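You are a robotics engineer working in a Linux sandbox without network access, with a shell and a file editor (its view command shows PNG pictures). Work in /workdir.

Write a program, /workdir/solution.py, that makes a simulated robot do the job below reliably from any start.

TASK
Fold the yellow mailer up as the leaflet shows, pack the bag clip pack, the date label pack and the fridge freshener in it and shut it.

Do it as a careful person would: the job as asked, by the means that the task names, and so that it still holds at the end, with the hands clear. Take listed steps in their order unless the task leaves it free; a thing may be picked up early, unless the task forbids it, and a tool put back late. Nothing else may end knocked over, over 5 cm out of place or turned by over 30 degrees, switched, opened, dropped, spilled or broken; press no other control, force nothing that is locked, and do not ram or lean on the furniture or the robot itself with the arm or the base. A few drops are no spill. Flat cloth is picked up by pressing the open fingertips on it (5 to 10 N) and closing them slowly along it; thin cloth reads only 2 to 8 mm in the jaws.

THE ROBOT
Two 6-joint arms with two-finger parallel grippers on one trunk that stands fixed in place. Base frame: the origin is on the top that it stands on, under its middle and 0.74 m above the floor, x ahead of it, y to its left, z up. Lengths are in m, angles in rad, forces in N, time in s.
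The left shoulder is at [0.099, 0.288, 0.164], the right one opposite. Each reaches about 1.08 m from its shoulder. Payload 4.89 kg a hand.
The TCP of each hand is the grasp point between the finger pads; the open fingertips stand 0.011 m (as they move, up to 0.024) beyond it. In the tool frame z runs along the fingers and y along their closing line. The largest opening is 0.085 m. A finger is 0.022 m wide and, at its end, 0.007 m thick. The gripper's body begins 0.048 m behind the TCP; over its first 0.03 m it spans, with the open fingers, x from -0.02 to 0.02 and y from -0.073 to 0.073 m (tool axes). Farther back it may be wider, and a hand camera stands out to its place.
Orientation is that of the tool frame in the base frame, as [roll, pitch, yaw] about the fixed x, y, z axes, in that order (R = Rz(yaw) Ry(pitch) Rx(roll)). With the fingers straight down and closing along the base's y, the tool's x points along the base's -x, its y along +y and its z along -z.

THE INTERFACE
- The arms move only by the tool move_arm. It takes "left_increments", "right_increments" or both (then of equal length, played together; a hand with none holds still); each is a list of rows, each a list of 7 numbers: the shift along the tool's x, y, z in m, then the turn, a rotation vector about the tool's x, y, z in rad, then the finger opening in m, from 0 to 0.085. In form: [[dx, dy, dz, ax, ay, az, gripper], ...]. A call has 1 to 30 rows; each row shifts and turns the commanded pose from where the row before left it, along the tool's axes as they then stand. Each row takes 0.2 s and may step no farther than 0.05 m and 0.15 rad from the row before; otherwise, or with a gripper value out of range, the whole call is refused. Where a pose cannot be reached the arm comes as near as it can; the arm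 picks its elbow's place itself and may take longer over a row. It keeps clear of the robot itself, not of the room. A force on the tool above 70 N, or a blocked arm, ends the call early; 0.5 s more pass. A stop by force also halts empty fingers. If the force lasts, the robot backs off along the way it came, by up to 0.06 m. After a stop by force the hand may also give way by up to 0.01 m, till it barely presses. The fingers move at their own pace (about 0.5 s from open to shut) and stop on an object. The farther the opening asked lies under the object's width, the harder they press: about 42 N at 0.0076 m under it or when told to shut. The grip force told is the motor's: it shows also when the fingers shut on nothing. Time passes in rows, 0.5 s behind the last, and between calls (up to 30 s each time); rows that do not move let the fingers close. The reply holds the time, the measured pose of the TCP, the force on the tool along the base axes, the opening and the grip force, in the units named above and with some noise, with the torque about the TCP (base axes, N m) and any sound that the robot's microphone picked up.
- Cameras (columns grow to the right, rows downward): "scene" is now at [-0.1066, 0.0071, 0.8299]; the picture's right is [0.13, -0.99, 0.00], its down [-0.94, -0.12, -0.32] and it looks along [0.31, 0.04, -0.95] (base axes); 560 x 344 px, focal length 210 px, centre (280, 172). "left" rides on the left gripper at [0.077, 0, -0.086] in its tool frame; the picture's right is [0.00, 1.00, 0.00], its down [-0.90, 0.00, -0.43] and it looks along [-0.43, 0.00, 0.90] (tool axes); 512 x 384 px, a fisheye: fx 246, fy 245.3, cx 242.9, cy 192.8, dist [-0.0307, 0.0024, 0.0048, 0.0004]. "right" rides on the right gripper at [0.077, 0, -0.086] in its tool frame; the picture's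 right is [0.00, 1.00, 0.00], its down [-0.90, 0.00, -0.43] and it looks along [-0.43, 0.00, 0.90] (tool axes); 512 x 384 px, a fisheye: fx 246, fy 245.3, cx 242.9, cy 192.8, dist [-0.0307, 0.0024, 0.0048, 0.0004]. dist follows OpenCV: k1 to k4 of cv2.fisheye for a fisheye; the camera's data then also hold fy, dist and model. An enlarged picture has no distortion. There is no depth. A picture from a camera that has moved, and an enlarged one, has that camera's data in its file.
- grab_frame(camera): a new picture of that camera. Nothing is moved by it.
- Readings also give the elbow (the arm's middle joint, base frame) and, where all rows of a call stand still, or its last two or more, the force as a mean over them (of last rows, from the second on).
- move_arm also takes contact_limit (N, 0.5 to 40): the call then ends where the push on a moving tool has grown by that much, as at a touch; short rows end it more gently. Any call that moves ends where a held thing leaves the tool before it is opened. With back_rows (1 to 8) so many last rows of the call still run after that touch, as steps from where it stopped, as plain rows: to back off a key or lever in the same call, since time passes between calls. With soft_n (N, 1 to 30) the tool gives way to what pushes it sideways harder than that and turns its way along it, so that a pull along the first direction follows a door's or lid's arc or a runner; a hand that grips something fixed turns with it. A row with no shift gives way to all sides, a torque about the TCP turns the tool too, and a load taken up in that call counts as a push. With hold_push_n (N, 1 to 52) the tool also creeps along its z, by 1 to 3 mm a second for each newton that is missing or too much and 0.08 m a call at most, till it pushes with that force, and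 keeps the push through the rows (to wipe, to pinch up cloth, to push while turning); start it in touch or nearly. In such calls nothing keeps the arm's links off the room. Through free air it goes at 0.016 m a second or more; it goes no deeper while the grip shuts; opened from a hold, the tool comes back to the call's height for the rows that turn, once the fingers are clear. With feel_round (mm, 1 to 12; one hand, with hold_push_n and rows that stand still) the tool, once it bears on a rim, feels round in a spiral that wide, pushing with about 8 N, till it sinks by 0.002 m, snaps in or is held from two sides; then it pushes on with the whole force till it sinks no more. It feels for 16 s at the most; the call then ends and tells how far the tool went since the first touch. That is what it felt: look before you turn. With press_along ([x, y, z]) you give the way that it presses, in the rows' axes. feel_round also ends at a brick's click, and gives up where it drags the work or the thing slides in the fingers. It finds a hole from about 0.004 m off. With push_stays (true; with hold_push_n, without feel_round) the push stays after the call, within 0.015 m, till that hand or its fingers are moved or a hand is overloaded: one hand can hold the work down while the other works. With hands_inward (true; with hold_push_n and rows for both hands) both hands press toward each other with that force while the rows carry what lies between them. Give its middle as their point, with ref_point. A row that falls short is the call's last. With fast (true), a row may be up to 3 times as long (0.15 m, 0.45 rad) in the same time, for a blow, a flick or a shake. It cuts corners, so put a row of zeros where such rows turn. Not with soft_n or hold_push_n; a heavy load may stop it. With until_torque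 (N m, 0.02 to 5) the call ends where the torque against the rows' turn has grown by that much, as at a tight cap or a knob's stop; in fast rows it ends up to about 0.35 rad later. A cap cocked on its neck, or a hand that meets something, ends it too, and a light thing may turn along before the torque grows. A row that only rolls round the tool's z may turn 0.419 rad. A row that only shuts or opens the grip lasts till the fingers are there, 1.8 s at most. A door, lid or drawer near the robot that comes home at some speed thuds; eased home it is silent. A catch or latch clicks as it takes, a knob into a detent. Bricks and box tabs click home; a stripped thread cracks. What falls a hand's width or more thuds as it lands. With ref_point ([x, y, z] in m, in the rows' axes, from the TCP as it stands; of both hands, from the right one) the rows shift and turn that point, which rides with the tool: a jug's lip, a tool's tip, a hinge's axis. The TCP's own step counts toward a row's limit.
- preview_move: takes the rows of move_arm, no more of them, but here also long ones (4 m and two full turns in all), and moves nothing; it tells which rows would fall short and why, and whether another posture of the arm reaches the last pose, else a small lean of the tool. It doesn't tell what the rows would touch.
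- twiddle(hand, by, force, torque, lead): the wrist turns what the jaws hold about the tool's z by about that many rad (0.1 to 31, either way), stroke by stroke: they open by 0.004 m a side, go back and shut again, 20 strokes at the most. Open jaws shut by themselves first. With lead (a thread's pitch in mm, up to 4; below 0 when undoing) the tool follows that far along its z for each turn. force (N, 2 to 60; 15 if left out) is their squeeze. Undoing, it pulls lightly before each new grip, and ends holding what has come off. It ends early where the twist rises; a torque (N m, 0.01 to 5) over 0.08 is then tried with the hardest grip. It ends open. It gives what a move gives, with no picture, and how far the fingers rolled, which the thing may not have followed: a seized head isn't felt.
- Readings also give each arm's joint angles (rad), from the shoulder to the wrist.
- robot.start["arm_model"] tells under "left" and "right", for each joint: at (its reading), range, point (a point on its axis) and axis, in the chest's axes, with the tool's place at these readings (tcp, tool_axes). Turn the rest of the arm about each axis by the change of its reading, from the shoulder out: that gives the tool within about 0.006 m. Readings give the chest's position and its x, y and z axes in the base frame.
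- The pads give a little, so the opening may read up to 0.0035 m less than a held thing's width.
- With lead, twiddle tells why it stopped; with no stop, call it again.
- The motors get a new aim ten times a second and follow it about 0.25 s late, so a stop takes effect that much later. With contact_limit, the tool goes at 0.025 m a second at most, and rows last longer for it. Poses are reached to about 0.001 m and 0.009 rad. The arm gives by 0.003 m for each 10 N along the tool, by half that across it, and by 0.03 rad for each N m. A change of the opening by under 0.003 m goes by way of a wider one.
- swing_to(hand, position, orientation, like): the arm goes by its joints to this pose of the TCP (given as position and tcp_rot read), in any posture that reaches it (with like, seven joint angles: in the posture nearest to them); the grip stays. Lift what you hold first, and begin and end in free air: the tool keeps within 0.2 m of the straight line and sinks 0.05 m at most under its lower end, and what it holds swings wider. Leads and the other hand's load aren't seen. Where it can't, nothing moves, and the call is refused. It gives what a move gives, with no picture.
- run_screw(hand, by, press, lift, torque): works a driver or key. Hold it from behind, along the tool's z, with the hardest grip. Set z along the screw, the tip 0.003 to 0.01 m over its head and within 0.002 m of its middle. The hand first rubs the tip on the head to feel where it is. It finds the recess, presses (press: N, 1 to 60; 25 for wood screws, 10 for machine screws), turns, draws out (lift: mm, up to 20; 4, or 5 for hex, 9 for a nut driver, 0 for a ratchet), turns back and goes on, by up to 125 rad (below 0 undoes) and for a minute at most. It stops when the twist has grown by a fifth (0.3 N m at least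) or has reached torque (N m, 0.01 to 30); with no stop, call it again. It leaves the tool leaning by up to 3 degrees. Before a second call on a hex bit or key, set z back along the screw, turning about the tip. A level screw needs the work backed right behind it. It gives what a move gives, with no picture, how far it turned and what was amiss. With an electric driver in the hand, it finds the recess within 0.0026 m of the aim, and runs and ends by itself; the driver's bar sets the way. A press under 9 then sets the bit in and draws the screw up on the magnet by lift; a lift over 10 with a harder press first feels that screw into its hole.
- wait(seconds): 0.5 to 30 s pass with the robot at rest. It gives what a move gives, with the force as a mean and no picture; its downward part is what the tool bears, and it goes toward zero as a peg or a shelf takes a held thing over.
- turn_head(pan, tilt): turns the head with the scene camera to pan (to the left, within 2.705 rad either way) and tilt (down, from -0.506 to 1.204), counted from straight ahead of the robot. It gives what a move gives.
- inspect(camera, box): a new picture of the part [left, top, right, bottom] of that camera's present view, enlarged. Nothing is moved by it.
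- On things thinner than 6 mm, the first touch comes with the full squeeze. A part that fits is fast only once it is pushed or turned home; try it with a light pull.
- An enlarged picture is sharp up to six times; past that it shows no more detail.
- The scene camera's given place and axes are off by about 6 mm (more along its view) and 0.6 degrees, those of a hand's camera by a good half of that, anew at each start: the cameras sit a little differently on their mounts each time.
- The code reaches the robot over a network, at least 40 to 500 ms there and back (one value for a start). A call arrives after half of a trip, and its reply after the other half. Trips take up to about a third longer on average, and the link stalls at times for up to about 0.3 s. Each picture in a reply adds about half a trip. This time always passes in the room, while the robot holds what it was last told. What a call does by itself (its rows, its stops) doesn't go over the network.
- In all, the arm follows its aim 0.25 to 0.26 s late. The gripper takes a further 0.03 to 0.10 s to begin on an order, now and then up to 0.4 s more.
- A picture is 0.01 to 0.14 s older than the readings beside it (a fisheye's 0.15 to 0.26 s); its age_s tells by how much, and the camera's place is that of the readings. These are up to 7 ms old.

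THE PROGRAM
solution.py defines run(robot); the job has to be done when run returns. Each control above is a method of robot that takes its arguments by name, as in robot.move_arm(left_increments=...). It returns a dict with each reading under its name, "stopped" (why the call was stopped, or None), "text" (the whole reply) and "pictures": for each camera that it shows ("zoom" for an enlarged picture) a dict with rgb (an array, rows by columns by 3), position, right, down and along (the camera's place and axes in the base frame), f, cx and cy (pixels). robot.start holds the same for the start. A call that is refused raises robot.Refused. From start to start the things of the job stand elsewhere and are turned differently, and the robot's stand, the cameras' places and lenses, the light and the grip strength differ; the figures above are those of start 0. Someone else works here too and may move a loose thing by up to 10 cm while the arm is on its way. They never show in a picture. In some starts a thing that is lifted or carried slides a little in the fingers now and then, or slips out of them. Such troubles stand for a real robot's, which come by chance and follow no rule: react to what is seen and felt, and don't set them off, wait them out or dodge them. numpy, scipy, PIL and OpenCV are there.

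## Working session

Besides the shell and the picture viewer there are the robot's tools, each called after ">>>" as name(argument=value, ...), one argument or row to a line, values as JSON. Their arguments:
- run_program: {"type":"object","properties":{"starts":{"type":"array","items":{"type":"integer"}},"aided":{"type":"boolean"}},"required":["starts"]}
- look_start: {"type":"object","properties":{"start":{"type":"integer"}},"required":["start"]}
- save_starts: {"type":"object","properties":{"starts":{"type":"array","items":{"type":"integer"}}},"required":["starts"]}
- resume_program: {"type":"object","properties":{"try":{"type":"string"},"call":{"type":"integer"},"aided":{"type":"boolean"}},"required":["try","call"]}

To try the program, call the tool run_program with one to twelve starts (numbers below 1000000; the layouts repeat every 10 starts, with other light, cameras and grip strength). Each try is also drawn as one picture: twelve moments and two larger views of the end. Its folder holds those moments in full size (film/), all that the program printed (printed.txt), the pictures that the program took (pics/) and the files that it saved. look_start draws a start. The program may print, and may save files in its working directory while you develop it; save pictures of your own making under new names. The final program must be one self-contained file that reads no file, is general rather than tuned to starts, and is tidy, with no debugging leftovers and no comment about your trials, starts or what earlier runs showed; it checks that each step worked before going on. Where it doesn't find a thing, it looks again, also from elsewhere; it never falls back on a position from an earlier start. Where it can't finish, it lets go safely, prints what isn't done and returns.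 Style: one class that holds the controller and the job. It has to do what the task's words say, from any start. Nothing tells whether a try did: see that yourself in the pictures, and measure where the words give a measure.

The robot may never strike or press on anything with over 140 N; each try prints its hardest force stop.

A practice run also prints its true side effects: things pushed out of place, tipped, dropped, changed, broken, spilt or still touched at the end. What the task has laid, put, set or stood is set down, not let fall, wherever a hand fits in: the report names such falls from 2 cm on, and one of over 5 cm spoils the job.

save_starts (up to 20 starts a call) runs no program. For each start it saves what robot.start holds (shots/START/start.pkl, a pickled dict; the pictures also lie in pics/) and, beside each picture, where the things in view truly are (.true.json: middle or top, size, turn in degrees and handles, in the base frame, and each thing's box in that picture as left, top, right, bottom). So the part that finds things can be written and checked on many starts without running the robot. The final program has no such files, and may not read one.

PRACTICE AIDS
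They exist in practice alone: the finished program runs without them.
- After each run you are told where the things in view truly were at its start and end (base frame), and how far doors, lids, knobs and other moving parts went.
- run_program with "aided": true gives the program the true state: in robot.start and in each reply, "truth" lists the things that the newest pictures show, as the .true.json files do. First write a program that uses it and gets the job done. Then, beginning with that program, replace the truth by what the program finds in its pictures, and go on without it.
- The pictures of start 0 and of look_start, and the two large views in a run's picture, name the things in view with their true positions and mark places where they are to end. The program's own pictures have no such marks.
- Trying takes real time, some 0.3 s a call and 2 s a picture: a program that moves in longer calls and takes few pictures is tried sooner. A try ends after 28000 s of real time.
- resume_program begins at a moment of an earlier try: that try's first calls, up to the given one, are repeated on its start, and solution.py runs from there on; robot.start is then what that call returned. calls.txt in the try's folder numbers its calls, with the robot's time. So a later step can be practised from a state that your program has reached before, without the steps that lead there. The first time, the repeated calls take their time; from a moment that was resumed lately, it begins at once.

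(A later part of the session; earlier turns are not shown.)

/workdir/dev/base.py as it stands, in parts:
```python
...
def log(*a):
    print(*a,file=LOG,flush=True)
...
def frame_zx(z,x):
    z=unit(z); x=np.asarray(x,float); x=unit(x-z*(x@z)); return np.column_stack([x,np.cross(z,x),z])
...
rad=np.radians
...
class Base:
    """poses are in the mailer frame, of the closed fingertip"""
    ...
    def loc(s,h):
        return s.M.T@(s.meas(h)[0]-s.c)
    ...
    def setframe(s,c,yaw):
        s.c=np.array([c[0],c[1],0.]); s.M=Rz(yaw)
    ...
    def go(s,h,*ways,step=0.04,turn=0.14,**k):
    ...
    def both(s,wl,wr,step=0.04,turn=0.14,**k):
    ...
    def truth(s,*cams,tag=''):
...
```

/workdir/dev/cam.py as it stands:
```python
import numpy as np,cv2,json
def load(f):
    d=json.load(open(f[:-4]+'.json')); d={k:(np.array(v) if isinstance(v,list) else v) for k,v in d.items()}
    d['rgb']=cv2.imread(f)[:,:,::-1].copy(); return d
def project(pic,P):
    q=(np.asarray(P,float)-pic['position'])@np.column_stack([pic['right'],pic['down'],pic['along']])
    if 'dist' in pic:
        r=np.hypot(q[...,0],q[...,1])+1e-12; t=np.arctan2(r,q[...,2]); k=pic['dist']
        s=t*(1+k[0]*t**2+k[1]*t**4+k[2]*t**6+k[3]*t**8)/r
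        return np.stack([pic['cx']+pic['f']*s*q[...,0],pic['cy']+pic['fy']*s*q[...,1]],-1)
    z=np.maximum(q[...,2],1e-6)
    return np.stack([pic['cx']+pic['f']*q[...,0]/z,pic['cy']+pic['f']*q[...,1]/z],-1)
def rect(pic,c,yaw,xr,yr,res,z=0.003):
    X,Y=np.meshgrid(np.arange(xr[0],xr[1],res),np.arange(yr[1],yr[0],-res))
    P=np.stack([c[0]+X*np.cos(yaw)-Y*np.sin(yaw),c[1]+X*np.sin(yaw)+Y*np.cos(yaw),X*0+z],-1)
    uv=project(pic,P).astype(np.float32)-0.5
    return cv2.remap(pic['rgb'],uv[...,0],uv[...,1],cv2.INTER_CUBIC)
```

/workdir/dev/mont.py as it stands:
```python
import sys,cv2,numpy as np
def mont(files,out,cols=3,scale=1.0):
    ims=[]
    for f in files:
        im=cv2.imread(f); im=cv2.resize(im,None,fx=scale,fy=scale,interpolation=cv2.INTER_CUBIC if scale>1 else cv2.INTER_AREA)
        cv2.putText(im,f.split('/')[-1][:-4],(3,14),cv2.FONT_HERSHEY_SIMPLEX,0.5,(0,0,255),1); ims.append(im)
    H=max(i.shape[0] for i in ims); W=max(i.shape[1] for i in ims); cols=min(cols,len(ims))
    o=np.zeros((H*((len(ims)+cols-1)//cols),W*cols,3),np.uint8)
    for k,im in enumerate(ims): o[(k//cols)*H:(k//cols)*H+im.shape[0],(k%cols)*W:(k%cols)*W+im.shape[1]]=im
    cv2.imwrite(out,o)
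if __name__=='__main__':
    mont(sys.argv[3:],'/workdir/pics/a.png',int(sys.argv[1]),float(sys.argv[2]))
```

>>> run_program(
  starts=[5],
  aided=true,
)

```text
start 5: the program ran to its end; ended at 28 s after 19 calls; force stops 0; side effects: kit box is still touched; picture: runs/007_start5/film.png
truly, at the start (base frame, m): yellow mailer middle [0.193, -0.019, 0.002], turned -72.0 degrees; bag clip pack middle [0.088, 0.272, 0.009], turned -177.0 degrees; yellow mailer inside top [0.197, -0.018, 0.003], turned -72.0 degrees; date label pack middle [0.251, 0.233, 0.008], turned -133.0 degrees; fridge freshener middle [0.109, -0.266, 0.009], turned -61.0 degrees; yellow mailer right lid wing middle [0.405, -0.077, 0.002], turned to 0.0 degrees (shut 90.0, open 0.0); yellow mailer tuck flap middle [0.453, 0.063, 0.002], turned to -0.0 degrees (shut 90.0, open 0.0); yellow mailer lid middle [0.369, 0.037, 0.002], turned to -0.0 degrees (shut 90.0, open 0.0); yellow mailer right back ear middle [0.318, -0.111, 0.002], turned to 0.0 degrees (shut 90.0, open 0.0); yellow mailer back wall middle [0.282, 0.009, 0.002], turned to -0.0 degrees (shut 90.0, open 0.0); yellow mailer left lid wing middle [0.333, 0.15, 0.002], turned to 0.0 degrees (shut 90.0, open 0.0); yellow mailer right wall top middle [0.248, -0.19, 0.002], turned to 0.0 degrees (shut 90.0, open 0.0); yellow mailer right outer wall middle [0.236, -0.152, 0.002], turned to -0.0 degrees (shut 90.0, open 0.0); yellow mailer right inner wall middle [0.26, -0.228, 0.002], turned to 0.0 degrees (shut 90.0, open 0.0); mailer leaflet middle [0.427, -0.448, 0.133], turned -101.0 degrees; yellow mailer left back ear middle [0.243, 0.128, 0.002], turned to 0.0 degrees (shut 90.0, open 0.0)
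truly, at the end (base frame, m): yellow mailer middle [0.193, -0.019, 0.002], turned -72.0 degrees; bag clip pack middle [0.088, 0.272, 0.009], turned -177.0 degrees; yellow mailer inside top [0.197, -0.018, 0.003], turned -72.0 degrees; date label pack middle [0.251, 0.233, 0.008], turned -133.0 degrees; fridge freshener middle [0.109, -0.266, 0.009], turned -61.0 degrees; yellow mailer right inner wall middle [0.26, -0.228, 0.002], turned to -0.0 degrees (shut 90.0, open 0.0); yellow mailer right wall top middle [0.248, -0.19, 0.002], turned to 0.0 degrees (shut 90.0, open 0.0); yellow mailer front wall middle [0.105, -0.047, 0.002], turned to 0.0 degrees (shut 90.0, open 0.0); yellow mailer back wall middle [0.282, 0.009, 0.002], turned to -0.0 degrees (shut 90.0, open 0.0); yellow mailer right outer wall middle [0.236, -0.152, 0.002], turned to 0.0 degrees (shut 90.0, open 0.0); yellow mailer left outer wall middle [0.151, 0.114, 0.002], turned to 0.0 degrees (shut 90.0, open 0.0); yellow mailer left front ear middle [0.068, 0.073, 0.002], turned to 0.0 degrees (shut 90.0, open 0.0); yellow mailer left back ear middle [0.243, 0.128, 0.002], turned to 0.0 degrees (shut 90.0, open 0.0); yellow mailer right front ear middle [0.144, -0.166, 0.002], turned to -0.0 degrees (shut 90.0, open 0.0); yellow mailer right back ear middle [0.319, -0.111, 0.002], turned to 0.0 degrees (shut 90.0, open 0.0); yellow mailer lid middle [0.369, 0.037, 0.002], turned to 0.0 degrees (shut 90.0, open 0.0)
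truly, parts that move: yellow mailer right lid wing turns from 90 (shut) to 0 (open) degrees: 0 at the start, 0 to 0 on the way, 0 at the end; yellow mailer tuck flap turns from 90 (shut) to 0 (open) degrees: -0 at the start, -0 to -0 on the way, -0 at the end; yellow mailer lid turns from 90 (shut) to 0 (open) degrees: -0 at the start, -0 to -0 on the way, 0 at the end; yellow mailer right back ear turns from 90 (shut) to 0 (open) degrees: 0 at the start, 0 to 0 on the way, 0 at the end; yellow mailer back wall turns from 90 (shut) to 0 (open) degrees: -0 at the start, -0 to -0 on the way, -0 at the end; yellow mailer left lid wing turns from 90 (shut) to 0 (open) degrees: 0 at the start, 0 to 0 on the way, 0 at the end; yellow mailer right wall top turns from 90 (shut) to 0 (open) degrees: 0 at the start, 0 to 0 on the way, 0 at the end; yellow mailer right outer wall turns from 90 (shut) to 0 (open) degrees: -0 at the start, -0 to -0 on the way, 0 at the end
```

```bash
cd /workdir; cat > dev/last.sh <<'E'
d=$(ls -d /workdir/runs/*/ | tail -1); echo $d; tail -${1:-60} $d/log.txt | cut -c1-330
E
sh dev/last.sh; python3 dev/mont.py 3 1 $(ls runs/007_start5/pics/*.png | tail -6)
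```

```text
/workdir/runs/007_start5/
2.7 l [-148.9  152.3  248.1] err [ 1.1  2.3 -1.9] 0.005 F [ 0.1 -0.  -0.7] w 0.0605
2.7 r [271.1  98.  249. ] err [ 1.1 -2.  -1. ] 0.004 F [ 0.   0.4 -0.2] w 0.0
5.2 l [-27.6  -0.9  30.2] err [ 2.4 -0.9  0.2] 0.008 F [-0.1 -0.6  0.3] w 0.0605
5.2 r [269.2   0.4  29. ] err [ 1.2  0.4 -1. ] 0.004 F [-0.1  0.3 -0.1] w 0.0
7.8 l [-28.9  -0.4  -2.7] err [ 1.1 -0.4  7.3] 0.004 F [-0.1  0.4  1.7] w 0.0605 stopped in row 8 (left hand): the force on the tool changed by as much as was asked; the commanded pose now lies on the row's line, as far along as the tool got
10.1 r [269.3   0.7  -0.4] err [1.3 0.7 9.6] 0.003 F [0.8 0.4 0.4] w 0.0 stopped in row 7 (right hand): the force on the tool changed by as much as was asked; the commanded pose now lies on the row's line, as far along as the tool got
11.3 r [268.1  -1.1   0.4] err [ 0.1 -1.1 -0.2] 0.000 F [ 0.2 -0.2  1. ] w 0.0
TRUTH  M[0. 0. 2.]/-72.0/t0 bw=0 fw=0 lbe=0 lfe=0 low=0 lid=-0 rbe=0 rfe=0 riw=0 row=0 rwt=-0
14.8 r [258.3   0.3   2.3] err [8.3 0.3 1.7] 0.002 F [-1.1 -0.7  3.5] w 0.0 stopped in row 6 (right hand): the force on the tool changed by as much as was asked; the commanded pose now lies on the row's line, as far along as the tool got
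TRUTH  M[0. 0. 2.]/-72.0/t0 bw=-0 fw=0 lbe=0 lfe=0 low=0 lid=0 rbe=0 rfe=0 riw=-0 row=0 rwt=0
18.6 r [253.2  -0.1   8.9] err [-5.1 -0.1 -1.4] 0.002 F [0.1 0.6 0.4] w 0.0
TRUTH  M[0. 0. 2.]/-72.0/t0 bw=-0 fw=0 lbe=0 lfe=0 low=0 lid=0 rbe=0 rfe=-0 riw=-0 row=0 rwt=0
22.4 r [246.5  -0.4  18. ] err [-6.7 -0.4  1.1] 0.000 F [0.2 0.3 0.4] w 0.0
TRUTH  M[0. 0. 2.]/-72.0/t0 bw=-0 fw=0 lbe=0 lfe=0 low=0 lid=0 rbe=0 rfe=-0 riw=-0 row=0 rwt=0
26.2 r [241.2  -0.4  25.4] err [-5.2 -0.4 -0.6] 0.001 F [0.6 0.3 0.1] w 0.0
TRUTH  M[0. 0. 2.]/-72.0/t0 bw=-0 fw=0 lbe=0 lfe=0 low=0 lid=0 rbe=0 rfe=-0 riw=-0 row=0 rwt=0
```

```bash
cd /workdir; cat > dev/t1.py <<'E'
def run(robot):
    b=Base(robot)
    b.setframe((0.193,-0.019),rad(-72.4))
    D=frame_zx((0,0,-1),(0,-1,0))
    b.both([((-0.15,0.15,0.25),D,0.06)],[((0.27,0.1,0.25),D,0.0)])
    b.both([((-0.03,0.0,0.01),D,0.06)],[((0.268,0.0,0.01),D,0.0)])
    b.go('left',((-0.03,0,-0.007),),step=0.005)
    for z in (2,1,0,-1): b.go('right',((0.266,0,z/1000),),step=0.005)
    for x in np.arange(0.263,0.2565,-0.001): b.go('right',((x,0,-0.001),))
    robot.inspect(camera='right',box=[180,170,310,280])
    for z in np.arange(0,0.012,0.0015): b.go('right',((x,0,z),))
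    b.truth('right')
E
cat dev/base.py dev/t1.py > solution.py
```

```text
(no output)
```

>>> run_program(
  starts=[5],
  aided=true,
)

```text
start 5: the program ran to its end; ended at 29 s after 24 calls; force stops 0; side effects: kit box is still touched; kit box right inner is still touched; picture: runs/008_start5/film.png
truly, at the start (base frame, m): yellow mailer middle [0.193, -0.019, 0.002], turned -72.0 degrees; bag clip pack middle [0.088, 0.272, 0.009], turned -177.0 degrees; yellow mailer inside top [0.197, -0.018, 0.003], turned -72.0 degrees; date label pack middle [0.251, 0.233, 0.008], turned -133.0 degrees; fridge freshener middle [0.109, -0.266, 0.009], turned -61.0 degrees; yellow mailer right lid wing middle [0.405, -0.077, 0.002], turned to 0.0 degrees (shut 90.0, open 0.0); yellow mailer tuck flap middle [0.453, 0.063, 0.002], turned to -0.0 degrees (shut 90.0, open 0.0); yellow mailer lid middle [0.369, 0.037, 0.002], turned to -0.0 degrees (shut 90.0, open 0.0); yellow mailer right back ear middle [0.318, -0.111, 0.002], turned to 0.0 degrees (shut 90.0, open 0.0); yellow mailer back wall middle [0.282, 0.009, 0.002], turned to -0.0 degrees (shut 90.0, open 0.0); yellow mailer left lid wing middle [0.333, 0.15, 0.002], turned to 0.0 degrees (shut 90.0, open 0.0); yellow mailer right wall top middle [0.248, -0.19, 0.002], turned to 0.0 degrees (shut 90.0, open 0.0); yellow mailer right outer wall middle [0.236, -0.152, 0.002], turned to -0.0 degrees (shut 90.0, open 0.0); yellow mailer right inner wall middle [0.26, -0.228, 0.002], turned to 0.0 degrees (shut 90.0, open 0.0); mailer leaflet middle [0.427, -0.448, 0.133], turned -101.0 degrees; yellow mailer left back ear middle [0.243, 0.128, 0.002], turned to 0.0 degrees (shut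 90.0, open 0.0)
truly, at the end (base frame, m): yellow mailer middle [0.193, -0.018, 0.002], turned -72.0 degrees; bag clip pack middle [0.088, 0.272, 0.009], turned -177.0 degrees; yellow mailer inside top [0.197, -0.016, 0.003], turned -72.0 degrees; date label pack middle [0.251, 0.233, 0.008], turned -133.0 degrees; fridge freshener middle [0.109, -0.266, 0.009], turned -61.0 degrees; yellow mailer right inner wall middle [0.259, -0.226, 0.008], turned to 3.0 degrees (shut 90.0, open 0.0); yellow mailer right wall top middle [0.247, -0.189, 0.003], turned to 3.1 degrees (shut 90.0, open 0.0); yellow mailer front wall middle [0.105, -0.046, 0.002], turned to 0.1 degrees (shut 90.0, open 0.0); yellow mailer back wall middle [0.282, 0.011, 0.002], turned to 0.0 degrees (shut 90.0, open 0.0); yellow mailer left outer wall middle [0.151, 0.116, 0.002], turned to 0.0 degrees (shut 90.0, open 0.0); yellow mailer right outer wall middle [0.235, -0.151, 0.002], turned to 1.2 degrees (shut 90.0, open 0.0); yellow mailer left front ear middle [0.068, 0.074, 0.002], turned to 0.0 degrees (shut 90.0, open 0.0); yellow mailer left back ear middle [0.242, 0.129, 0.002], turned to 0.0 degrees (shut 90.0, open 0.0); yellow mailer right front ear middle [0.144, -0.165, 0.002], turned to 0.0 degrees (shut 90.0, open 0.0); yellow mailer right back ear middle [0.318, -0.109, 0.002], turned to 0.0 degrees (shut 90.0, open 0.0); yellow mailer lid middle [0.369, 0.038, 0.002], turned to -0.0 degrees (shut 90.0, open 0.0)
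truly, parts that move: yellow mailer right lid wing turns from 90 (shut) to 0 (open) degrees: 0 at the start, 0 to 0 on the way, 0 at the end; yellow mailer tuck flap turns from 90 (shut) to 0 (open) degrees: -0 at the start, -0 to -0 on the way, -0 at the end; yellow mailer lid turns from 90 (shut) to 0 (open) degrees: -0 at the start, -0 to -0 on the way, -0 at the end; yellow mailer right back ear turns from 90 (shut) to 0 (open) degrees: 0 at the start, 0 to 0 on the way, 0 at the end; yellow mailer back wall turns from 90 (shut) to 0 (open) degrees: -0 at the start, -0 to -0 on the way, 0 at the end; yellow mailer left lid wing turns from 90 (shut) to 0 (open) degrees: 0 at the start, 0 to 0 on the way, 0 at the end; yellow mailer right wall top turns from 90 (shut) to 0 (open) degrees: 0 at the start, 0 to 3.1 on the way, 3.1 at the end; yellow mailer right outer wall turns from 90 (shut) to 0 (open) degrees: -0 at the start, -0 to 1.2 on the way, 1.2 at the end
```

```bash
cd /workdir; sh dev/last.sh; python3 dev/mont.py 3 1 $(ls runs/008_start5/pics/*.png | tail -2)
```

```text
/workdir/runs/008_start5/
2.7 l [-148.9  152.3  248.1] err [ 1.1  2.3 -1.9] 0.005 F [ 0.1 -0.  -0.7] w 0.0605
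2.7 r [271.1  98.  249. ] err [ 1.1 -2.  -1. ] 0.004 F [ 0.   0.4 -0.2] w 0.0
5.2 l [-27.2  -0.2  10.8] err [ 2.8 -0.2  0.8] 0.008 F [-0.1 -0.5  0.3] w 0.0605
5.2 r [268.8   1.    7.9] err [ 0.8  1.  -2.1] 0.004 F [-0.1  0.3 -0.1] w 0.0
6.8 l [-28.4  -0.4  -3.4] err [ 1.6 -0.4  3.6] 0.005 F [-1.1 -1.2 12.9] w 0.0619
8.1 r [266.9   0.2   1.1] err [ 0.9  0.2 -0.9] 0.003 F [0.2 0.  0.6] w 0.0
9.2 r [266.3   0.   -0.2] err [ 0.3  0.  -1.2] 0.004 F [ 0.3 -0.7 -0.1] w 0.0
10.3 r [266.3  -0.1  -0.3] err [ 0.3 -0.1 -0.3] 0.004 F [-0.  -1.  -0.6] w 0.0
11.4 r [266.3   0.1  -0.4] err [0.3 0.1 0.6] 0.003 F [ 0.7 -1.3  3.9] w 0.0
12.5 r [263.7   0.   -0.4] err [0.7 0.  0.6] 0.003 F [2.1 0.3 3.7] w 0.0
13.6 r [262.6  -0.   -0.4] err [ 0.6 -0.   0.6] 0.003 F [ 2.6 -0.4  2.5] w 0.0
14.7 r [262.6  -0.   -0.4] err [ 1.6 -0.   0.6] 0.003 F [ 2.4 -0.   3.5] w 0.0
15.7 r [260.6  -0.2  -0.5] err [ 0.6 -0.2  0.5] 0.003 F [-0.2 -0.3  2. ] w 0.0
16.8 r [260.   -0.2  -0.5] err [ 1.  -0.2  0.5] 0.004 F [ 2.  -1.2  3.3] w 0.0
17.9 r [259.2  -0.3  -0.5] err [ 1.2 -0.3  0.5] 0.006 F [ 8.  -0.6  3.1] w 0.0
19.0 r [259.2  -0.2  -0.5] err [ 2.2 -0.2  0.5] 0.008 F [6.8 0.  3.4] w 0.0
20.7 r [258.8  -0.   -0.4] err [ 1.8 -0.  -0.4] 0.006 F [ 6.6  0.4 -0.5] w 0.0
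21.8 r [258.5   0.4   0.8] err [ 1.5  0.4 -0.7] 0.006 F [ 5.2  0.8 -0.6] w 0.0
22.9 r [258.3   0.3   2.7] err [ 1.3  0.3 -0.3] 0.005 F [4.6 1.4 0.3] w 0.0
24.0 r [258.2   0.3   4.9] err [1.2 0.3 0.4] 0.005 F [ 4.3 -0.3  0.6] w 0.0
25.1 r [258.3   0.3   6. ] err [1.3 0.3 0. ] 0.005 F [ 4.7 -0.2 -0.1] w 0.0
26.1 r [257.9  -0.2   8.2] err [ 0.9 -0.2  0.7] 0.005 F [ 5.1 -0.5  0.6] w 0.0
27.2 r [257.7  -0.1   9.4] err [ 0.7 -0.1  0.4] 0.005 F [ 4.8 -0.5  0.8] w 0.0
28.3 r [257.7  -0.1  10.6] err [ 0.7 -0.1  0.1] 0.005 F [ 5.8 -0.3  0.2] w 0.0
TRUTH  M[-1.  0.  2.]/-72.0/t0 bw=0 fw=0 lbe=0 lfe=0 low=0 lwt=-0 rbe=0 rfe=0 riw=3 row=1 rwt=3
```

View /workdir/pics/a.png

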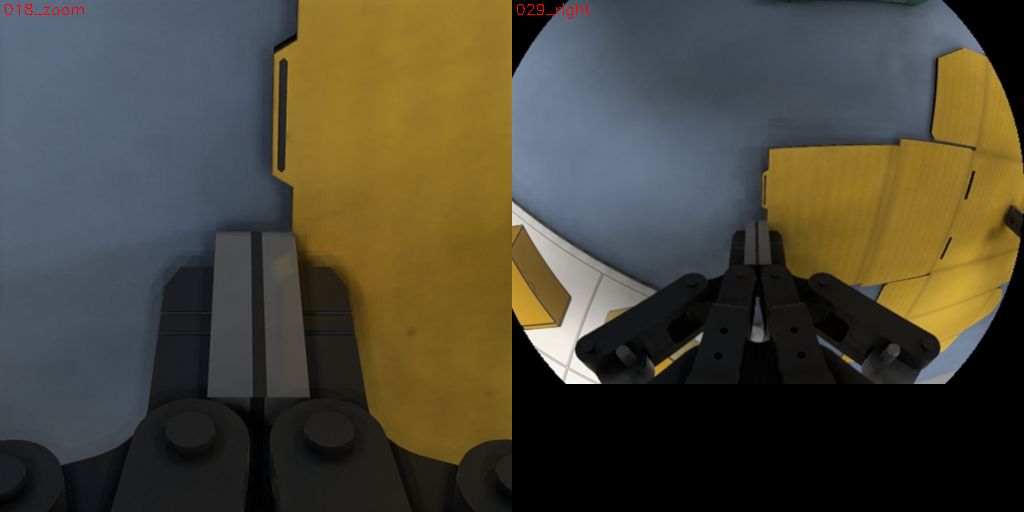

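```bash
cd /workdir; python3 - <<'E'
import sys; sys.path.insert(0,'dev')
from cam import *
ims=[]
res=0.004
for i in range(10):
    p=load(f'shots/{i}/pics/000_scene.png')
    im=rect(p,(0,0),-np.pi/2,(-0.9,0.9),(-0.5,0.75),res,0).copy()
    px=lambda x,y:(int((0.9-y)/res),int((0.75-x)/res))
    for y in (-0.42,0.42): cv2.circle(im,px(0.06,y),int(0.075/res),(255,0,0),1)
    cv2.circle(im,px(0,0),int(0.05/res),(255,0,0),1)
    for x in (0.2,0.4,0.6): cv2.line(im,px(x,0.9),px(x,-0.9),(255,255,255),1)
    cv2.putText(im,str(i),(5,25),0,1,(255,0,0),2)
    ims.append(im)
ims+= [ims[0]*0]*2
cv2.imwrite('pics/a.png',np.vstack([np.hstack(ims[k:k+4]) for k in (0,4,8)])[...,::-1])
E
```

```text
(no output)
```

View /workdir/pics/a.png

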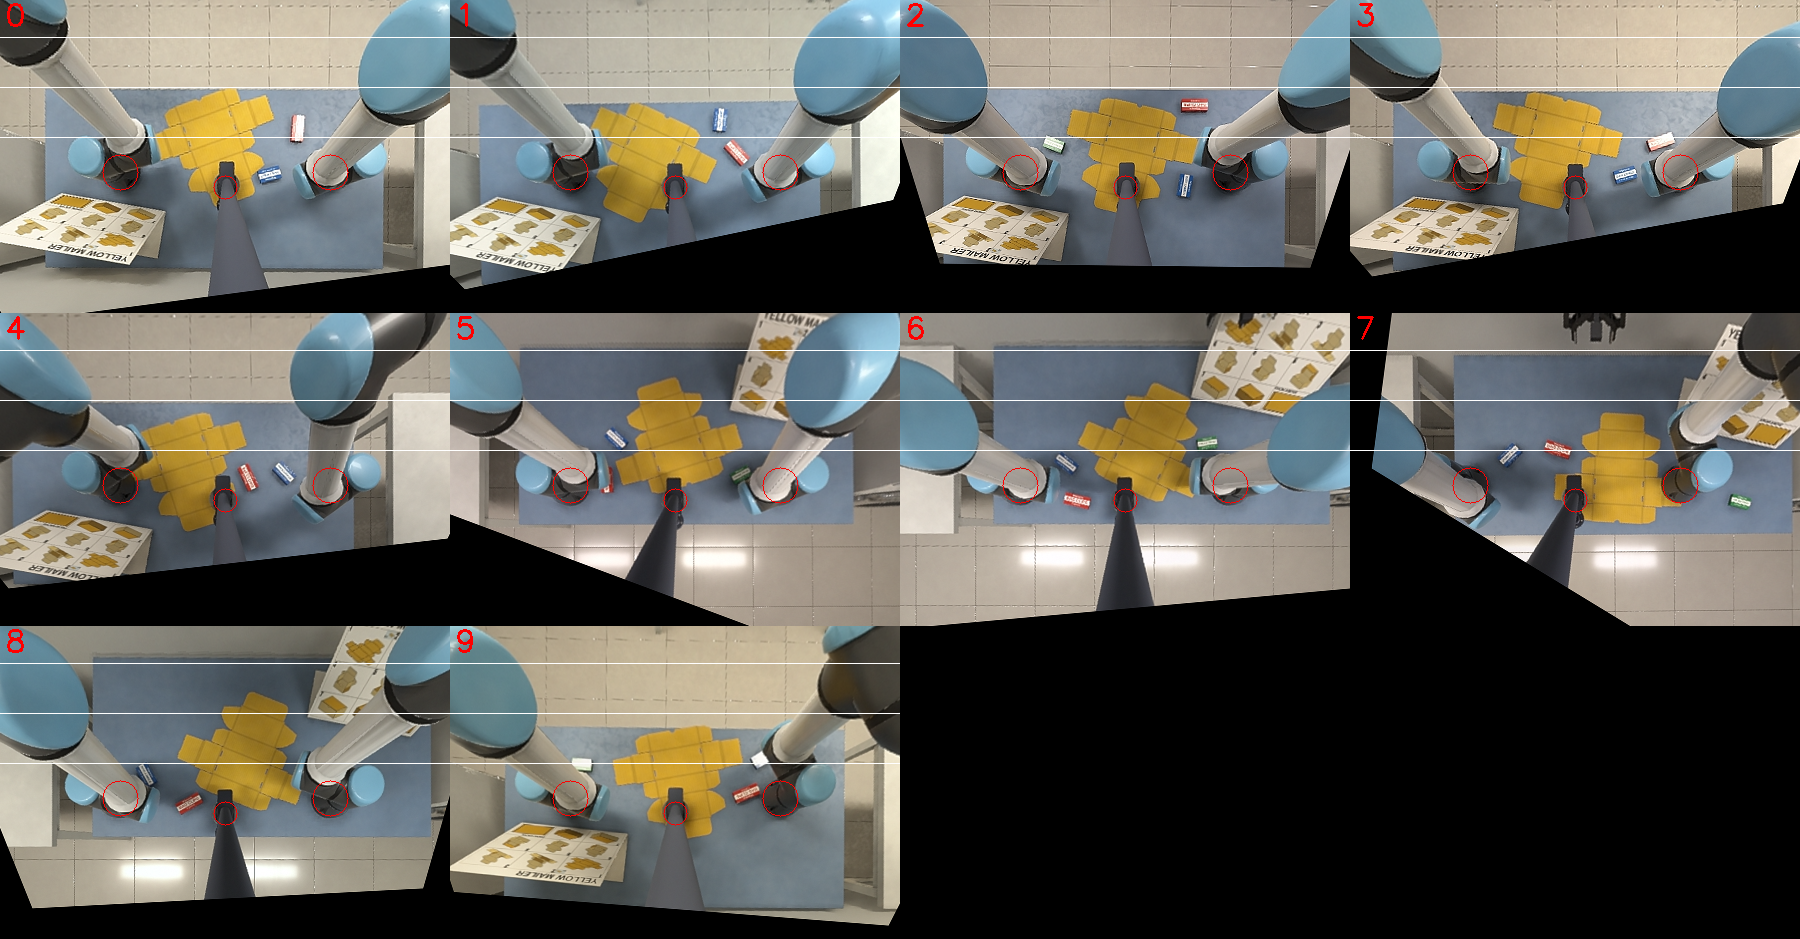

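```bash
cd /workdir
cat >> dev/base.py <<'E'
def tilt(az,deg,xaz):
    """tool leaning deg from vertical with the hand toward azimuth az, camera side toward azimuth xaz"""
    a=rad(az); R=frame_zx((0,0,-1),(np.cos(rad(xaz)),np.sin(rad(xaz)),0))
    return Rot.from_rotvec(rad(deg)*np.array([-np.sin(a),np.cos(a),0])).as_matrix()@R
E
cat > dev/t1.py <<'E'
def run(robot):
    b=Base(robot)
    b.setframe((0.193,-0.019),rad(-72.4))
    D=tilt(0,0,-90)
    b.both([((-0.05,0.05,0.2),D,0.085)],[((0.3,0.1,0.25),D,0.0)])
    b.go('left',((0,0.03,0.0),))
    b.go('left',((0,0.03,-0.0125),),step=0.005)
    b.setframe((0.29,0),rad(-90))
    b.go('left',((0,0.03,-0.0125),D),step=0.01,turn=0.04)
    b.go('left',((0,0.03,0.05),D))
    T=b.truth('scene','left')
    m=T['yellow mailer']; b.setframe(m['centre'],rad(m['yaw']))
    b.go('left',((-0.06,0.05,0.03),tilt(150,30,-180),0.0))
    b.go('left',((-0.06,0.05,0.0),),step=0.01)
    h=0.0565;L=0.073;x=0.06
    b.go('right',((x,-0.145,0.1),tilt(0,0,0),0.0))
    b.go('right',((x,-0.143,0.004),))
    b.go('right',((x,-0.143,-0.001),),((x,-h-L-0.0075+0.002,-0.001),),step=0.003)
    def P(a,d=0.002):
        a=rad(a); return (x,-h-(L-d)*np.cos(a)-0.0015*np.sin(a)-0.0075,(L-d)*np.sin(a))
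    def Q(a,r=0.06):
        a=rad(a); return (x,-h-r*np.cos(a)-0.0015*np.sin(a)-0.0075*np.clip((170-np.degrees(a))/30,-1,1),0.0015+r*np.sin(a)-0.0015*np.cos(a))
    for k in (5,20,35): b.go('right',*[(P(a),) for a in (k,k+5,k+10)])
    b.truth('right')
    b.go('right',((x,-h-L*0.5-0.0075,0.052),),step=0.005)
    b.truth('right',tag='held60')
    b.go('right',((x,-h-L*0.9-0.0075,0.052),),step=0.01)
    b.truth('right',tag='free')
    b.go('right',((x,-0.145,0.052),),((x,-0.145,0.02),))
    b.go('right',((x,-0.13,0.02),),(Q(50),),(Q(90),),step=0.01)
    for top in (90,110,130,150):
        b.go('right',*[(Q(a),) for a in range(90,top+1,10)],step=0.02)
        b.truth('right',tag='held%d'%top)
        b.go('right',*[(Q(a),) for a in range(top,89,-10)],((x,-0.13,0.05),),step=0.02)
        b.truth('right',tag='free')
    robot.wait(seconds=20)
    b.truth('right','scene',tag='later')
E
cat dev/base.py dev/t1.py > solution.py
```

```text
(no output)
```

>>> run_program(
  starts=[5],
  aided=true,
)

```text
start 5: the program ran to its end; ended at 82 s after 41 calls; force stops 0; side effects: kit box is still touched; kit box back is still touched; picture: runs/009_start5/film.png
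truly, at the start (base frame, m): yellow mailer middle [0.193, -0.019, 0.002], turned -72.0 degrees; bag clip pack middle [0.088, 0.272, 0.009], turned -177.0 degrees; yellow mailer inside top [0.197, -0.018, 0.003], turned -72.0 degrees; date label pack middle [0.251, 0.233, 0.008], turned -133.0 degrees; fridge freshener middle [0.109, -0.266, 0.009], turned -61.0 degrees; yellow mailer right lid wing middle [0.405, -0.077, 0.002], turned to 0.0 degrees (shut 90.0, open 0.0); yellow mailer tuck flap middle [0.453, 0.063, 0.002], turned to -0.0 degrees (shut 90.0, open 0.0); yellow mailer lid middle [0.369, 0.037, 0.002], turned to -0.0 degrees (shut 90.0, open 0.0); yellow mailer right back ear middle [0.318, -0.111, 0.002], turned to 0.0 degrees (shut 90.0, open 0.0); yellow mailer back wall middle [0.282, 0.009, 0.002], turned to -0.0 degrees (shut 90.0, open 0.0); yellow mailer left lid wing middle [0.333, 0.15, 0.002], turned to 0.0 degrees (shut 90.0, open 0.0); yellow mailer right wall top middle [0.248, -0.19, 0.002], turned to 0.0 degrees (shut 90.0, open 0.0); yellow mailer right outer wall middle [0.236, -0.152, 0.002], turned to -0.0 degrees (shut 90.0, open 0.0); yellow mailer right inner wall middle [0.26, -0.228, 0.002], turned to 0.0 degrees (shut 90.0, open 0.0); mailer leaflet middle [0.427, -0.448, 0.133], turned -101.0 degrees; yellow mailer left back ear middle [0.243, 0.128, 0.002], turned to 0.0 degrees (shut 90.0, open 0.0)
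truly, at the end (base frame, m): yellow mailer middle [0.252, -0.013, 0.002], turned -75.0 degrees; bag clip pack middle [0.088, 0.272, 0.009], turned -177.0 degrees; yellow mailer inside top [0.256, -0.012, 0.003], turned -75.0 degrees; date label pack middle [0.29, 0.243, 0.008], turned -127.0 degrees; fridge freshener middle [0.109, -0.266, 0.009], turned -61.0 degrees; yellow mailer left back ear middle [0.309, 0.131, 0.002], turned to 0.1 degrees (shut 90.0, open 0.0); yellow mailer back wall middle [0.342, 0.01, 0.002], turned to 0.1 degrees (shut 90.0, open 0.0); yellow mailer left outer wall middle [0.217, 0.122, 0.002], turned to 0.1 degrees (shut 90.0, open 0.0); yellow mailer front wall middle [0.162, -0.037, 0.002], turned to 0.5 degrees (shut 90.0, open 0.0); yellow mailer right front ear middle [0.195, -0.158, 0.002], turned to -0.0 degrees (shut 90.0, open 0.0); yellow mailer left wall top middle [0.207, 0.161, 0.002], turned to 0.1 degrees (shut 90.0, open 0.0); yellow mailer left lid wing middle [0.4, 0.148, 0.002], turned to 0.2 degrees (shut 90.0, open 0.0); yellow mailer lid middle [0.431, 0.033, 0.002], turned to -0.0 degrees (shut 90.0, open 0.0); yellow mailer left front ear middle [0.132, 0.085, 0.002], turned to 0.0 degrees (shut 90.0, open 0.0); yellow mailer left inner wall middle [0.197, 0.199, 0.002], turned to 0.0 degrees (shut 90.0, open 0.0); yellow mailer right outer wall middle [0.287, -0.149, 0.002], turned to 0.0 degrees (shut 90.0, open 0.0)
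truly, parts that move: yellow mailer right lid wing turns from 90 (shut) to 0 (open) degrees: 0 at the start, 0 to 0.2 on the way, 0.2 at the end; yellow mailer tuck flap turns from 90 (shut) to 0 (open) degrees: -0 at the start, -0 to -0 on the way, -0 at the end; yellow mailer lid turns from 90 (shut) to 0 (open) degrees: -0 at the start, -0 to -0 on the way, -0 at the end; yellow mailer right back ear turns from 90 (shut) to 0 (open) degrees: 0 at the start, 0 to 0.3 on the way, 0.3 at the end; yellow mailer back wall turns from 90 (shut) to 0 (open) degrees: -0 at the start, -0 to 0.1 on the way, 0.1 at the end; yellow mailer left lid wing turns from 90 (shut) to 0 (open) degrees: 0 at the start, 0 to 0.2 on the way, 0.2 at the end; yellow mailer right wall top turns from 90 (shut) to 0 (open) degrees: 0 at the start, 0 to 0 on the way, -0 at the end; yellow mailer right outer wall turns from 90 (shut) to 0 (open) degrees: -0 at the start, -0 to 0.1 on the way, 0 at the end
```

```bash
cd /workdir; sh dev/last.sh; python3 dev/mont.py 3 1 $(ls runs/009_start5/pics/*.png | tail -3)
```

```text
/workdir/runs/009_start5/
3.3 l [-50.6  53.7 199.6] err [-0.6  3.7 -0.4] 0.004 F [ 0.1 -0.  -0.7] w 0.0853
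3.3 r [301.1  97.5 249.1] err [ 1.1 -2.5 -0.9] 0.002 F [-0.2  0.6  0.1] w 0.0
5.4 l [-0.6 30.9 -0.5] err [-0.6  0.9 -0.5] 0.005 F [0.5 0.  0.1] w 0.0853
6.8 l [ -0.2  29.8 -10.8] err [-0.2 -0.2  1.7] 0.003 F [-2.5 -0.7  6.9] w 0.0855
9.7 l [ -0.9  30.4 -11. ] err [-0.9  0.4  1.5] 0.003 F [-0.8 -3.  10.1] w 0.086
11.0 l [-0.4 30.1 48.7] err [-0.4  0.1 -1.3] 0.003 F [-0.2 -0.6 -0.4] w 0.0852
TRUTH  M[ 13. -38.   2.]/-76.0/t0 bw=0 fw=0 lbe=0 llw=0 low=0 lwt=0 lid=0 rbe=0 rlw=0 row=0 rwt=-0
15.3 l [-60.4  50.1  28.8] err [-0.4  0.1 -1.2] 0.006 F [0.  0.  0.2] w 0.0
16.8 l [-59.9  50.8   7.2] err [0.1 0.8 7.2] 0.011 F [-2.3 -1.4 26. ] w 0.0
19.9 r [  61.2 -147.    99.2] err [ 1.2 -2.  -0.8] 0.005 F [-1.2  0.2 -0.4] w 0.0
21.4 r [  59.8 -143.7    4.2] err [-0.2 -0.7  0.2] 0.006 F [ 0.2 -0.6  0.4] w 0.0
23.4 r [  60.6 -135.3   -0.4] err [ 0.6 -0.3  0.6] 0.006 F [ 1.2 -2.3  4.5] w 0.0
24.9 r [  61.3 -132.3   18.8] err [1.3 0.6 0.4] 0.006 F [ 0.  -0.3  0.2] w 0.0
26.4 r [  60.4 -127.7   36.6] err [ 0.4 -1.4  1.1] 0.006 F [ 0.3 -0.5  0. ] w 0.0
27.9 r [  60.6 -114.4   50.4] err [0.6 0.9 0.2] 0.006 F [ 0.1 -0.5  0. ] w 0.0
TRUTH  M[0. 0. 2.]/-75.0/t0 bw=0 fw=1 lbe=0 lfe=0 liw=0 llw=0 low=0 lwt=0 lid=-0 rfe=0 row=0
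29.9 r [  59.9 -101.    52.6] err [-0.1 -0.5  0.6] 0.006 F [0.6 0.2 0.4] w 0.0
TRUTH held60 M[0. 0. 2.]/-75.0/t0 bw=0 fw=1 lbe=0 lfe=0 liw=0 llw=0 low=0 lwt=0 lid=-0 rfe=0 row=0
31.9 r [  60.1 -130.    52.1] err [ 0.1 -0.3  0.1] 0.006 F [-0.3 -0.1  0.4] w 0.0
TRUTH free M[0. 0. 2.]/-75.0/t0 bw=0 fw=1 lbe=0 lfe=0 liw=0 llw=0 low=0 lwt=0 lid=-0 rfe=0 row=0
33.8 r [  59.9 -146.3   22.2] err [-0.1 -1.3  2.2] 0.006 F [ 0.  -0.2 -0.3] w 0.0
37.0 r [ 60.6 -64.1  62.5] err [0.6 1.4 1. ] 0.006 F [-0.1 -0.6 -0.2] w 0.0
38.1 r [ 60.6 -64.3  62.4] err [0.6 1.2 0.9] 0.006 F [0.  0.1 0.2] w 0.0
TRUTH held90 M[0. 0. 2.]/-75.0/t0 bw=0 fw=1 lbe=0 lfe=0 llw=0 low=0 lwt=0 lid=-0 rfe=0 row=0 rwt=-0
40.5 r [  60.3 -129.6   48.9] err [ 0.3  0.4 -1.1] 0.007 F [ 0.3  0.5 -0.7] w 0.0
TRUTH free M[0. 0. 2.]/-75.0/t0 bw=0 fw=1 lbe=0 lfe=0 liw=0 llw=0 low=0 lwt=0 lid=-0 rfe=0 row=0
43.2 r [ 60.3 -43.7  56.9] err [ 0.3  1.2 -1.5] 0.006 F [ 0.5 -0.2  0. ] w 0.0
TRUTH held110 M[0. 0. 2.]/-75.0/t0 bw=0 fw=1 lbe=0 lfe=0 llw=0 low=0 lwt=0 lid=-0 rfe=0 row=0 rwt=-0
46.0 r [  61.2 -127.7   51.5] err [1.2 2.3 1.5] 0.007 F [ 0.  -0.4  0.4] w 0.0
TRUTH free M[0. 0. 2.]/-75.0/t0 bw=0 fw=1 lbe=0 lfe=0 liw=0 llw=0 low=0 lwt=0 lid=-0 rfe=0 row=0
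49.1 r [ 60.6 -26.   47.4] err [ 0.6  0.5 -1. ] 0.004 F [ 0.1 -0.1  0. ] w 0.0
TRUTH held130 M[0. 0. 2.]/-75.0/t0 bw=0 fw=0 lbe=0 llw=0 low=0 lwt=0 lid=-0 rbe=0 rfe=-0 row=0 rwt=-0
52.4 r [  61.1 -129.8   48.8] err [ 1.1  0.2 -1.2] 0.007 F [-0.3  0.4 -0.2] w 0.0
TRUTH free M[0. 0. 2.]/-75.0/t0 bw=0 fw=0 lbe=0 lfe=0 liw=0 llw=0 low=0 lwt=0 lid=-0 rfe=-0 row=0
55.8 r [ 60.9 -11.5  31.4] err [ 0.9 -1.2 -1.4] 0.006 F [-0.6 -1.2  0.1] w 0.0
TRUTH held150 M[0. 0. 2.]/-75.0/t0 bw=0 fw=0 lbe=0 llw=0 low=0 lwt=0 lid=-0 rbe=0 rfe=-0 row=0 rwt=-0
59.5 r [  60.3 -129.3   48.5] err [ 0.3  0.7 -1.5] 0.007 F [0.4 0.5 0.5] w 0.0
TRUTH free M[0. 0. 2.]/-75.0/t0 bw=0 fw=0 lbe=0 lfe=0 liw=0 llw=0 low=0 lwt=0 lid=-0 rfe=-0 row=0
TRUTH later M[0. 0. 2.]/-75.0/t0 bw=0 fw=0 lbe=0 lfe=0 liw=0 llw=0 low=0 lwt=0 lid=-0 rfe=-0 row=0
```

```bash
cd /workdir; cat > dev/t1.py <<'E'
def run(robot):
    b=Base(robot)
    b.setframe((0.193,-0.019),rad(-72.4))
    DL=tilt(0,0,180);DR=tilt(0,0,0)
    b.both([((-0.14,0.0,0.2),DL,0.0)],[((0.14,0.0,0.2),DR,0.0)])
    b.both([((-0.14,0.0,0.01),)],[((0.14,0.0,0.01),)])
    b.both([((-0.14,0.0,-0.002),)],[((0.14,0.0,-0.002),)],step=0.005)
    b.setframe((0.25,-0.01),rad(-80))
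    b.both([((-0.14,0.0,-0.002),DL)],[((0.14,0.0,-0.002),DR)],step=0.005)
    b.truth('left')
    b.setframe((0.29,0),rad(-90))
    b.both([((-0.14,0.0,-0.002),DL)],[((0.14,0.0,-0.002),DR)],step=0.015)
    b.both([((-0.14,0.0,0.05),DL)],[((0.14,0.0,0.05),DR)])
    T=b.truth('left')
    m=T['yellow mailer']; b.setframe(m['centre'],rad(m['yaw']))
    h=0.0565;L=0.073;x=0.06
    b.both([((-0.06,0.05,0.03),tilt(150,30,-180),0.0)],[((x,-0.143,0.03),)])
    b.both([((-0.06,0.05,0.003),)],[((x,-0.141,-0.001),)],step=0.01)
    def P(a,d=0.0):
        a=rad(a); return np.array((x,-h-(L-d)*np.cos(a)-0.0015*np.sin(a)-0.0075,(L-d)*np.sin(a)))
    def Q(a,r=0.06):
        a=rad(a); return (x,-h-r*np.cos(a)-0.0015*np.sin(a)-0.0075*np.clip((170-np.degrees(a))/30,-1,1),0.0015+r*np.sin(a)-0.0015*np.cos(a))
    b.go('right',*[(None,)]*5,hold_push_n=7,press=(0,1,0))
    o=b.loc('right')-P(0); o[2]=0
    b.go('right',*[(P(a)+o,) for a in range(3,40,3)],hold_push_n=5,press=(0,1,0))
    T=b.truth('right')
    if T['yellow mailer front wall']['now']<10: return
    b.go('right',((x,-h-L*0.5-0.0075,0.04),),step=0.005)
    b.truth('right',tag='held60')
    b.go('right',((x,-h-L*0.97-0.0075,0.01),),step=0.01)
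    b.truth('right',tag='free')
    b.go('right',(Q(50),),(Q(90),),step=0.01)
    for top in (90,110,130,150):
        b.go('right',*[(Q(a),) for a in range(90,top+1,10)],step=0.02)
        b.truth('right',tag='held%d'%top)
        b.go('right',*[(Q(a),) for a in range(top,89,-10)],((x,-0.135,0.03),),step=0.02)
        b.truth('right',tag='free')
    robot.wait(seconds=15)
    b.truth('right','scene',tag='later')
E
cat dev/base.py dev/t1.py > solution.py
```

```text
(no output)
```

>>> run_program(
  starts=[5],
  aided=true,
)

```text
start 5: the program ran to its end; ended at 25 s after 13 calls; force stops 1, the hardest at 70 N; side effects: kit box is still touched; picture: runs/010_start5/film.png
truly, at the start (base frame, m): yellow mailer middle [0.193, -0.019, 0.002], turned -72.0 degrees; bag clip pack middle [0.088, 0.272, 0.009], turned -177.0 degrees; yellow mailer inside top [0.197, -0.018, 0.003], turned -72.0 degrees; date label pack middle [0.251, 0.233, 0.008], turned -133.0 degrees; fridge freshener middle [0.109, -0.266, 0.009], turned -61.0 degrees; yellow mailer right lid wing middle [0.405, -0.077, 0.002], turned to 0.0 degrees (shut 90.0, open 0.0); yellow mailer tuck flap middle [0.453, 0.063, 0.002], turned to -0.0 degrees (shut 90.0, open 0.0); yellow mailer lid middle [0.369, 0.037, 0.002], turned to -0.0 degrees (shut 90.0, open 0.0); yellow mailer right back ear middle [0.318, -0.111, 0.002], turned to 0.0 degrees (shut 90.0, open 0.0); yellow mailer back wall middle [0.282, 0.009, 0.002], turned to -0.0 degrees (shut 90.0, open 0.0); yellow mailer left lid wing middle [0.333, 0.15, 0.002], turned to 0.0 degrees (shut 90.0, open 0.0); yellow mailer right wall top middle [0.248, -0.19, 0.002], turned to 0.0 degrees (shut 90.0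, open 0.0); yellow mailer right outer wall middle [0.236, -0.152, 0.002], turned to -0.0 degrees (shut 90.0, open 0.0); yellow mailer right inner wall middle [0.26, -0.228, 0.002], turned to 0.0 degrees (shut 90.0, open 0.0); mailer leaflet middle [0.427, -0.448, 0.133], turned -101.0 degrees; yellow mailer left back ear middle [0.243, 0.128, 0.002], turned to 0.0 degrees (shut 90.0, open 0.0)
truly, at the end (base frame, m): yellow mailer middle [0.249, -0.009, 0.002], turned -75.0 degrees; bag clip pack middle [0.088, 0.272, 0.009], turned -177.0 degrees; yellow mailer inside top [0.253, -0.008, 0.003], turned -75.0 degrees; date label pack middle [0.289, 0.243, 0.008], turned -131.0 degrees; fridge freshener middle [0.109, -0.266, 0.009], turned -61.0 degrees; yellow mailer left back ear middle [0.306, 0.135, 0.002], turned to 0.1 degrees (shut 90.0, open 0.0); yellow mailer back wall middle [0.339, 0.014, 0.002], turned to 0.0 degrees (shut 90.0, open 0.0); yellow mailer front wall middle [0.16, -0.033, 0.002], turned to 0.5 degrees (shut 90.0, open 0.0); yellow mailer left outer wall middle [0.213, 0.126, 0.002], turned to 0.3 degrees (shut 90.0, open 0.0); yellow mailer right front ear middle [0.193, -0.154, 0.002], turned to 0.1 degrees (shut 90.0, open 0.0); yellow mailer left wall top middle [0.203, 0.164, 0.002], turned to 0.7 degrees (shut 90.0, open 0.0); yellow mailer left lid wing middle [0.397, 0.153, 0.002], turned to 0.0 degrees (shut 90.0, open 0.0); yellow mailer lid middle [0.428, 0.038, 0.002], turned to 0.0 degrees (shut 90.0, open 0.0); yellow mailer left front ear middle [0.129, 0.088, 0.002], turned to 0.1 degrees (shut 90.0, open 0.0); yellow mailer right outer wall middle [0.285, -0.145, 0.002], turned to 0.0 degrees (shut 90.0, open 0.0); yellow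 mailer left inner wall middle [0.193, 0.202, 0.003], turned to 0.1 degrees (shut 90.0, open 0.0)
truly, parts that move: yellow mailer right lid wing turns from 90 (shut) to 0 (open) degrees: 0 at the start, 0 to 0 on the way, 0 at the end; yellow mailer tuck flap turns from 90 (shut) to 0 (open) degrees: -0 at the start, -0 to -0 on the way, -0 at the end; yellow mailer lid turns from 90 (shut) to 0 (open) degrees: -0 at the start, -0 to -0 on the way, 0 at the end; yellow mailer right back ear turns from 90 (shut) to 0 (open) degrees: 0 at the start, 0 to 0.1 on the way, 0.1 at the end; yellow mailer back wall turns from 90 (shut) to 0 (open) degrees: -0 at the start, -0 to -0 on the way, 0 at the end; yellow mailer left lid wing turns from 90 (shut) to 0 (open) degrees: 0 at the start, 0 to 0 on the way, 0 at the end; yellow mailer right wall top turns from 90 (shut) to 0 (open) degrees: 0 at the start, 0 to 1.1 on the way, 0.9 at the end; yellow mailer right outer wall turns from 90 (shut) to 0 (open) degrees: -0 at the start, -0 to 0.1 on the way, 0 at the end
```

```bash
cd /workdir; sh dev/last.sh | sed -E 's/ [a-z]+=-?0\b//g'
```

```text
/workdir/runs/010_start5/
3.5 l [-139.     2.3  199.3] err [ 1.   2.3 -0.7] 0.003 F [ 0.1 -0.  -0.7] w 0.0001
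3.5 r [140.2   0.7 198.8] err [ 0.2  0.7 -1.2] 0.008 F [ 0.   0.4 -0.1] w 0.0
5.4 l [-140.6    0.3    8.5] err [-0.6  0.3 -1.5] 0.005 F [-0.1 -0.5  0.4] w 0.0001
5.4 r [142.9  -4.6  11.2] err [ 2.9 -4.6  1.2] 0.007 F [ 0.2  0.6 -0.4] w 0.0
6.9 l [-139.1    0.6    2.2] err [0.9 0.6 4.2] 0.006 F [-3.2  0.5 15.5] w 0.0001
6.9 r [141.5  -2.1   2.3] err [ 1.5 -2.1  4.3] 0.007 F [ 1.  -4.9 17. ] w 0.0
11.0 l [-139.4   -1.4    2.2] err [ 0.6 -1.4  4.2] 0.010 F [-3.6 -7.4 16.4] w 0.0001
11.0 r [140.2   1.7   2.3] err [0.2 1.7 4.3] 0.004 F [ 1.2  0.7 12.1] w 0.0
TRUTH  M[  0. -15.   2.]/-75.0/t0 lwt=1 rwt=1
13.2 l [-131.9  -41.2    2.6] err [  8.1 -41.2   4.6] 0.110 F [-0.5  1.2  1.9] w 0.0001 stops so far: 1, the hardest at 70 N stopped in row 4 (left hand): the force on the tool passed its limit at 70 N (the readings are from after the stop); the commanded pose is now the measured one
13.2 r [141.7  -2.7   2.7] err [ 1.7 -2.7  4.7] 0.024 F [0.8 0.2 1.6] w 0.0 stops so far: 1, the hardest at 70 N stopped in row 4 (left hand): the force on the tool passed its limit at 70 N (the readings are from after the stop); the commanded pose is now the measured one
14.4 l [-139.6   -0.2   49.7] err [ 0.4 -0.2 -0.3] 0.007 F [ 0.3  0.2 -0.7] w 0.0001 stops so far: 1, the hardest at 70 N
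14.4 r [141.1   0.7  50.8] err [1.1 0.7 0.8] 0.007 F [ 0.   0.1 -0.8] w 0.0 stops so far: 1, the hardest at 70 N
TRUTH  M[  8. -43.   2.]/-76.0/t0 lwt=1 rwt=1
16.9 l [-59.8  48.9  30.2] err [ 0.2 -1.1  0.2] 0.003 F [-1.5  0.1 -0.2] w 0.0001 stops so far: 1, the hardest at 70 N
16.9 r [  58.1 -139.7   30.1] err [-1.9  3.3  0.1] 0.007 F [-0.1  0.   1.1] w 0.0 stops so far: 1, the hardest at 70 N
18.7 l [-60.1  47.9   7.3] err [-0.1 -2.1  4.3] 0.004 F [-2.2  0.2 11.4] w 0.0001 stops so far: 1, the hardest at 70 N
18.7 r [  58.8 -139.1   -0.4] err [-1.2  1.9  0.6] 0.005 F [0.2 0.8 0.8] w 0.0 stops so far: 1, the hardest at 70 N
20.6 r [  59.3 -135.9   -0.5] err [-0.7  5.1  0.5] 0.004 F [ 4.3 -5.3  4.3] w 0.0 stops so far: 1, the hardest at 70 N
24.1 r [  58.9 -112.1   45.9] err [-0.5  8.5 -0. ] 0.006 F [ 0.8  0.3 -0.1] w 0.0 stops so far: 1, the hardest at 70 N
TRUTH  M[1. 2. 2.]/-75.0/t0 lwt=1
```

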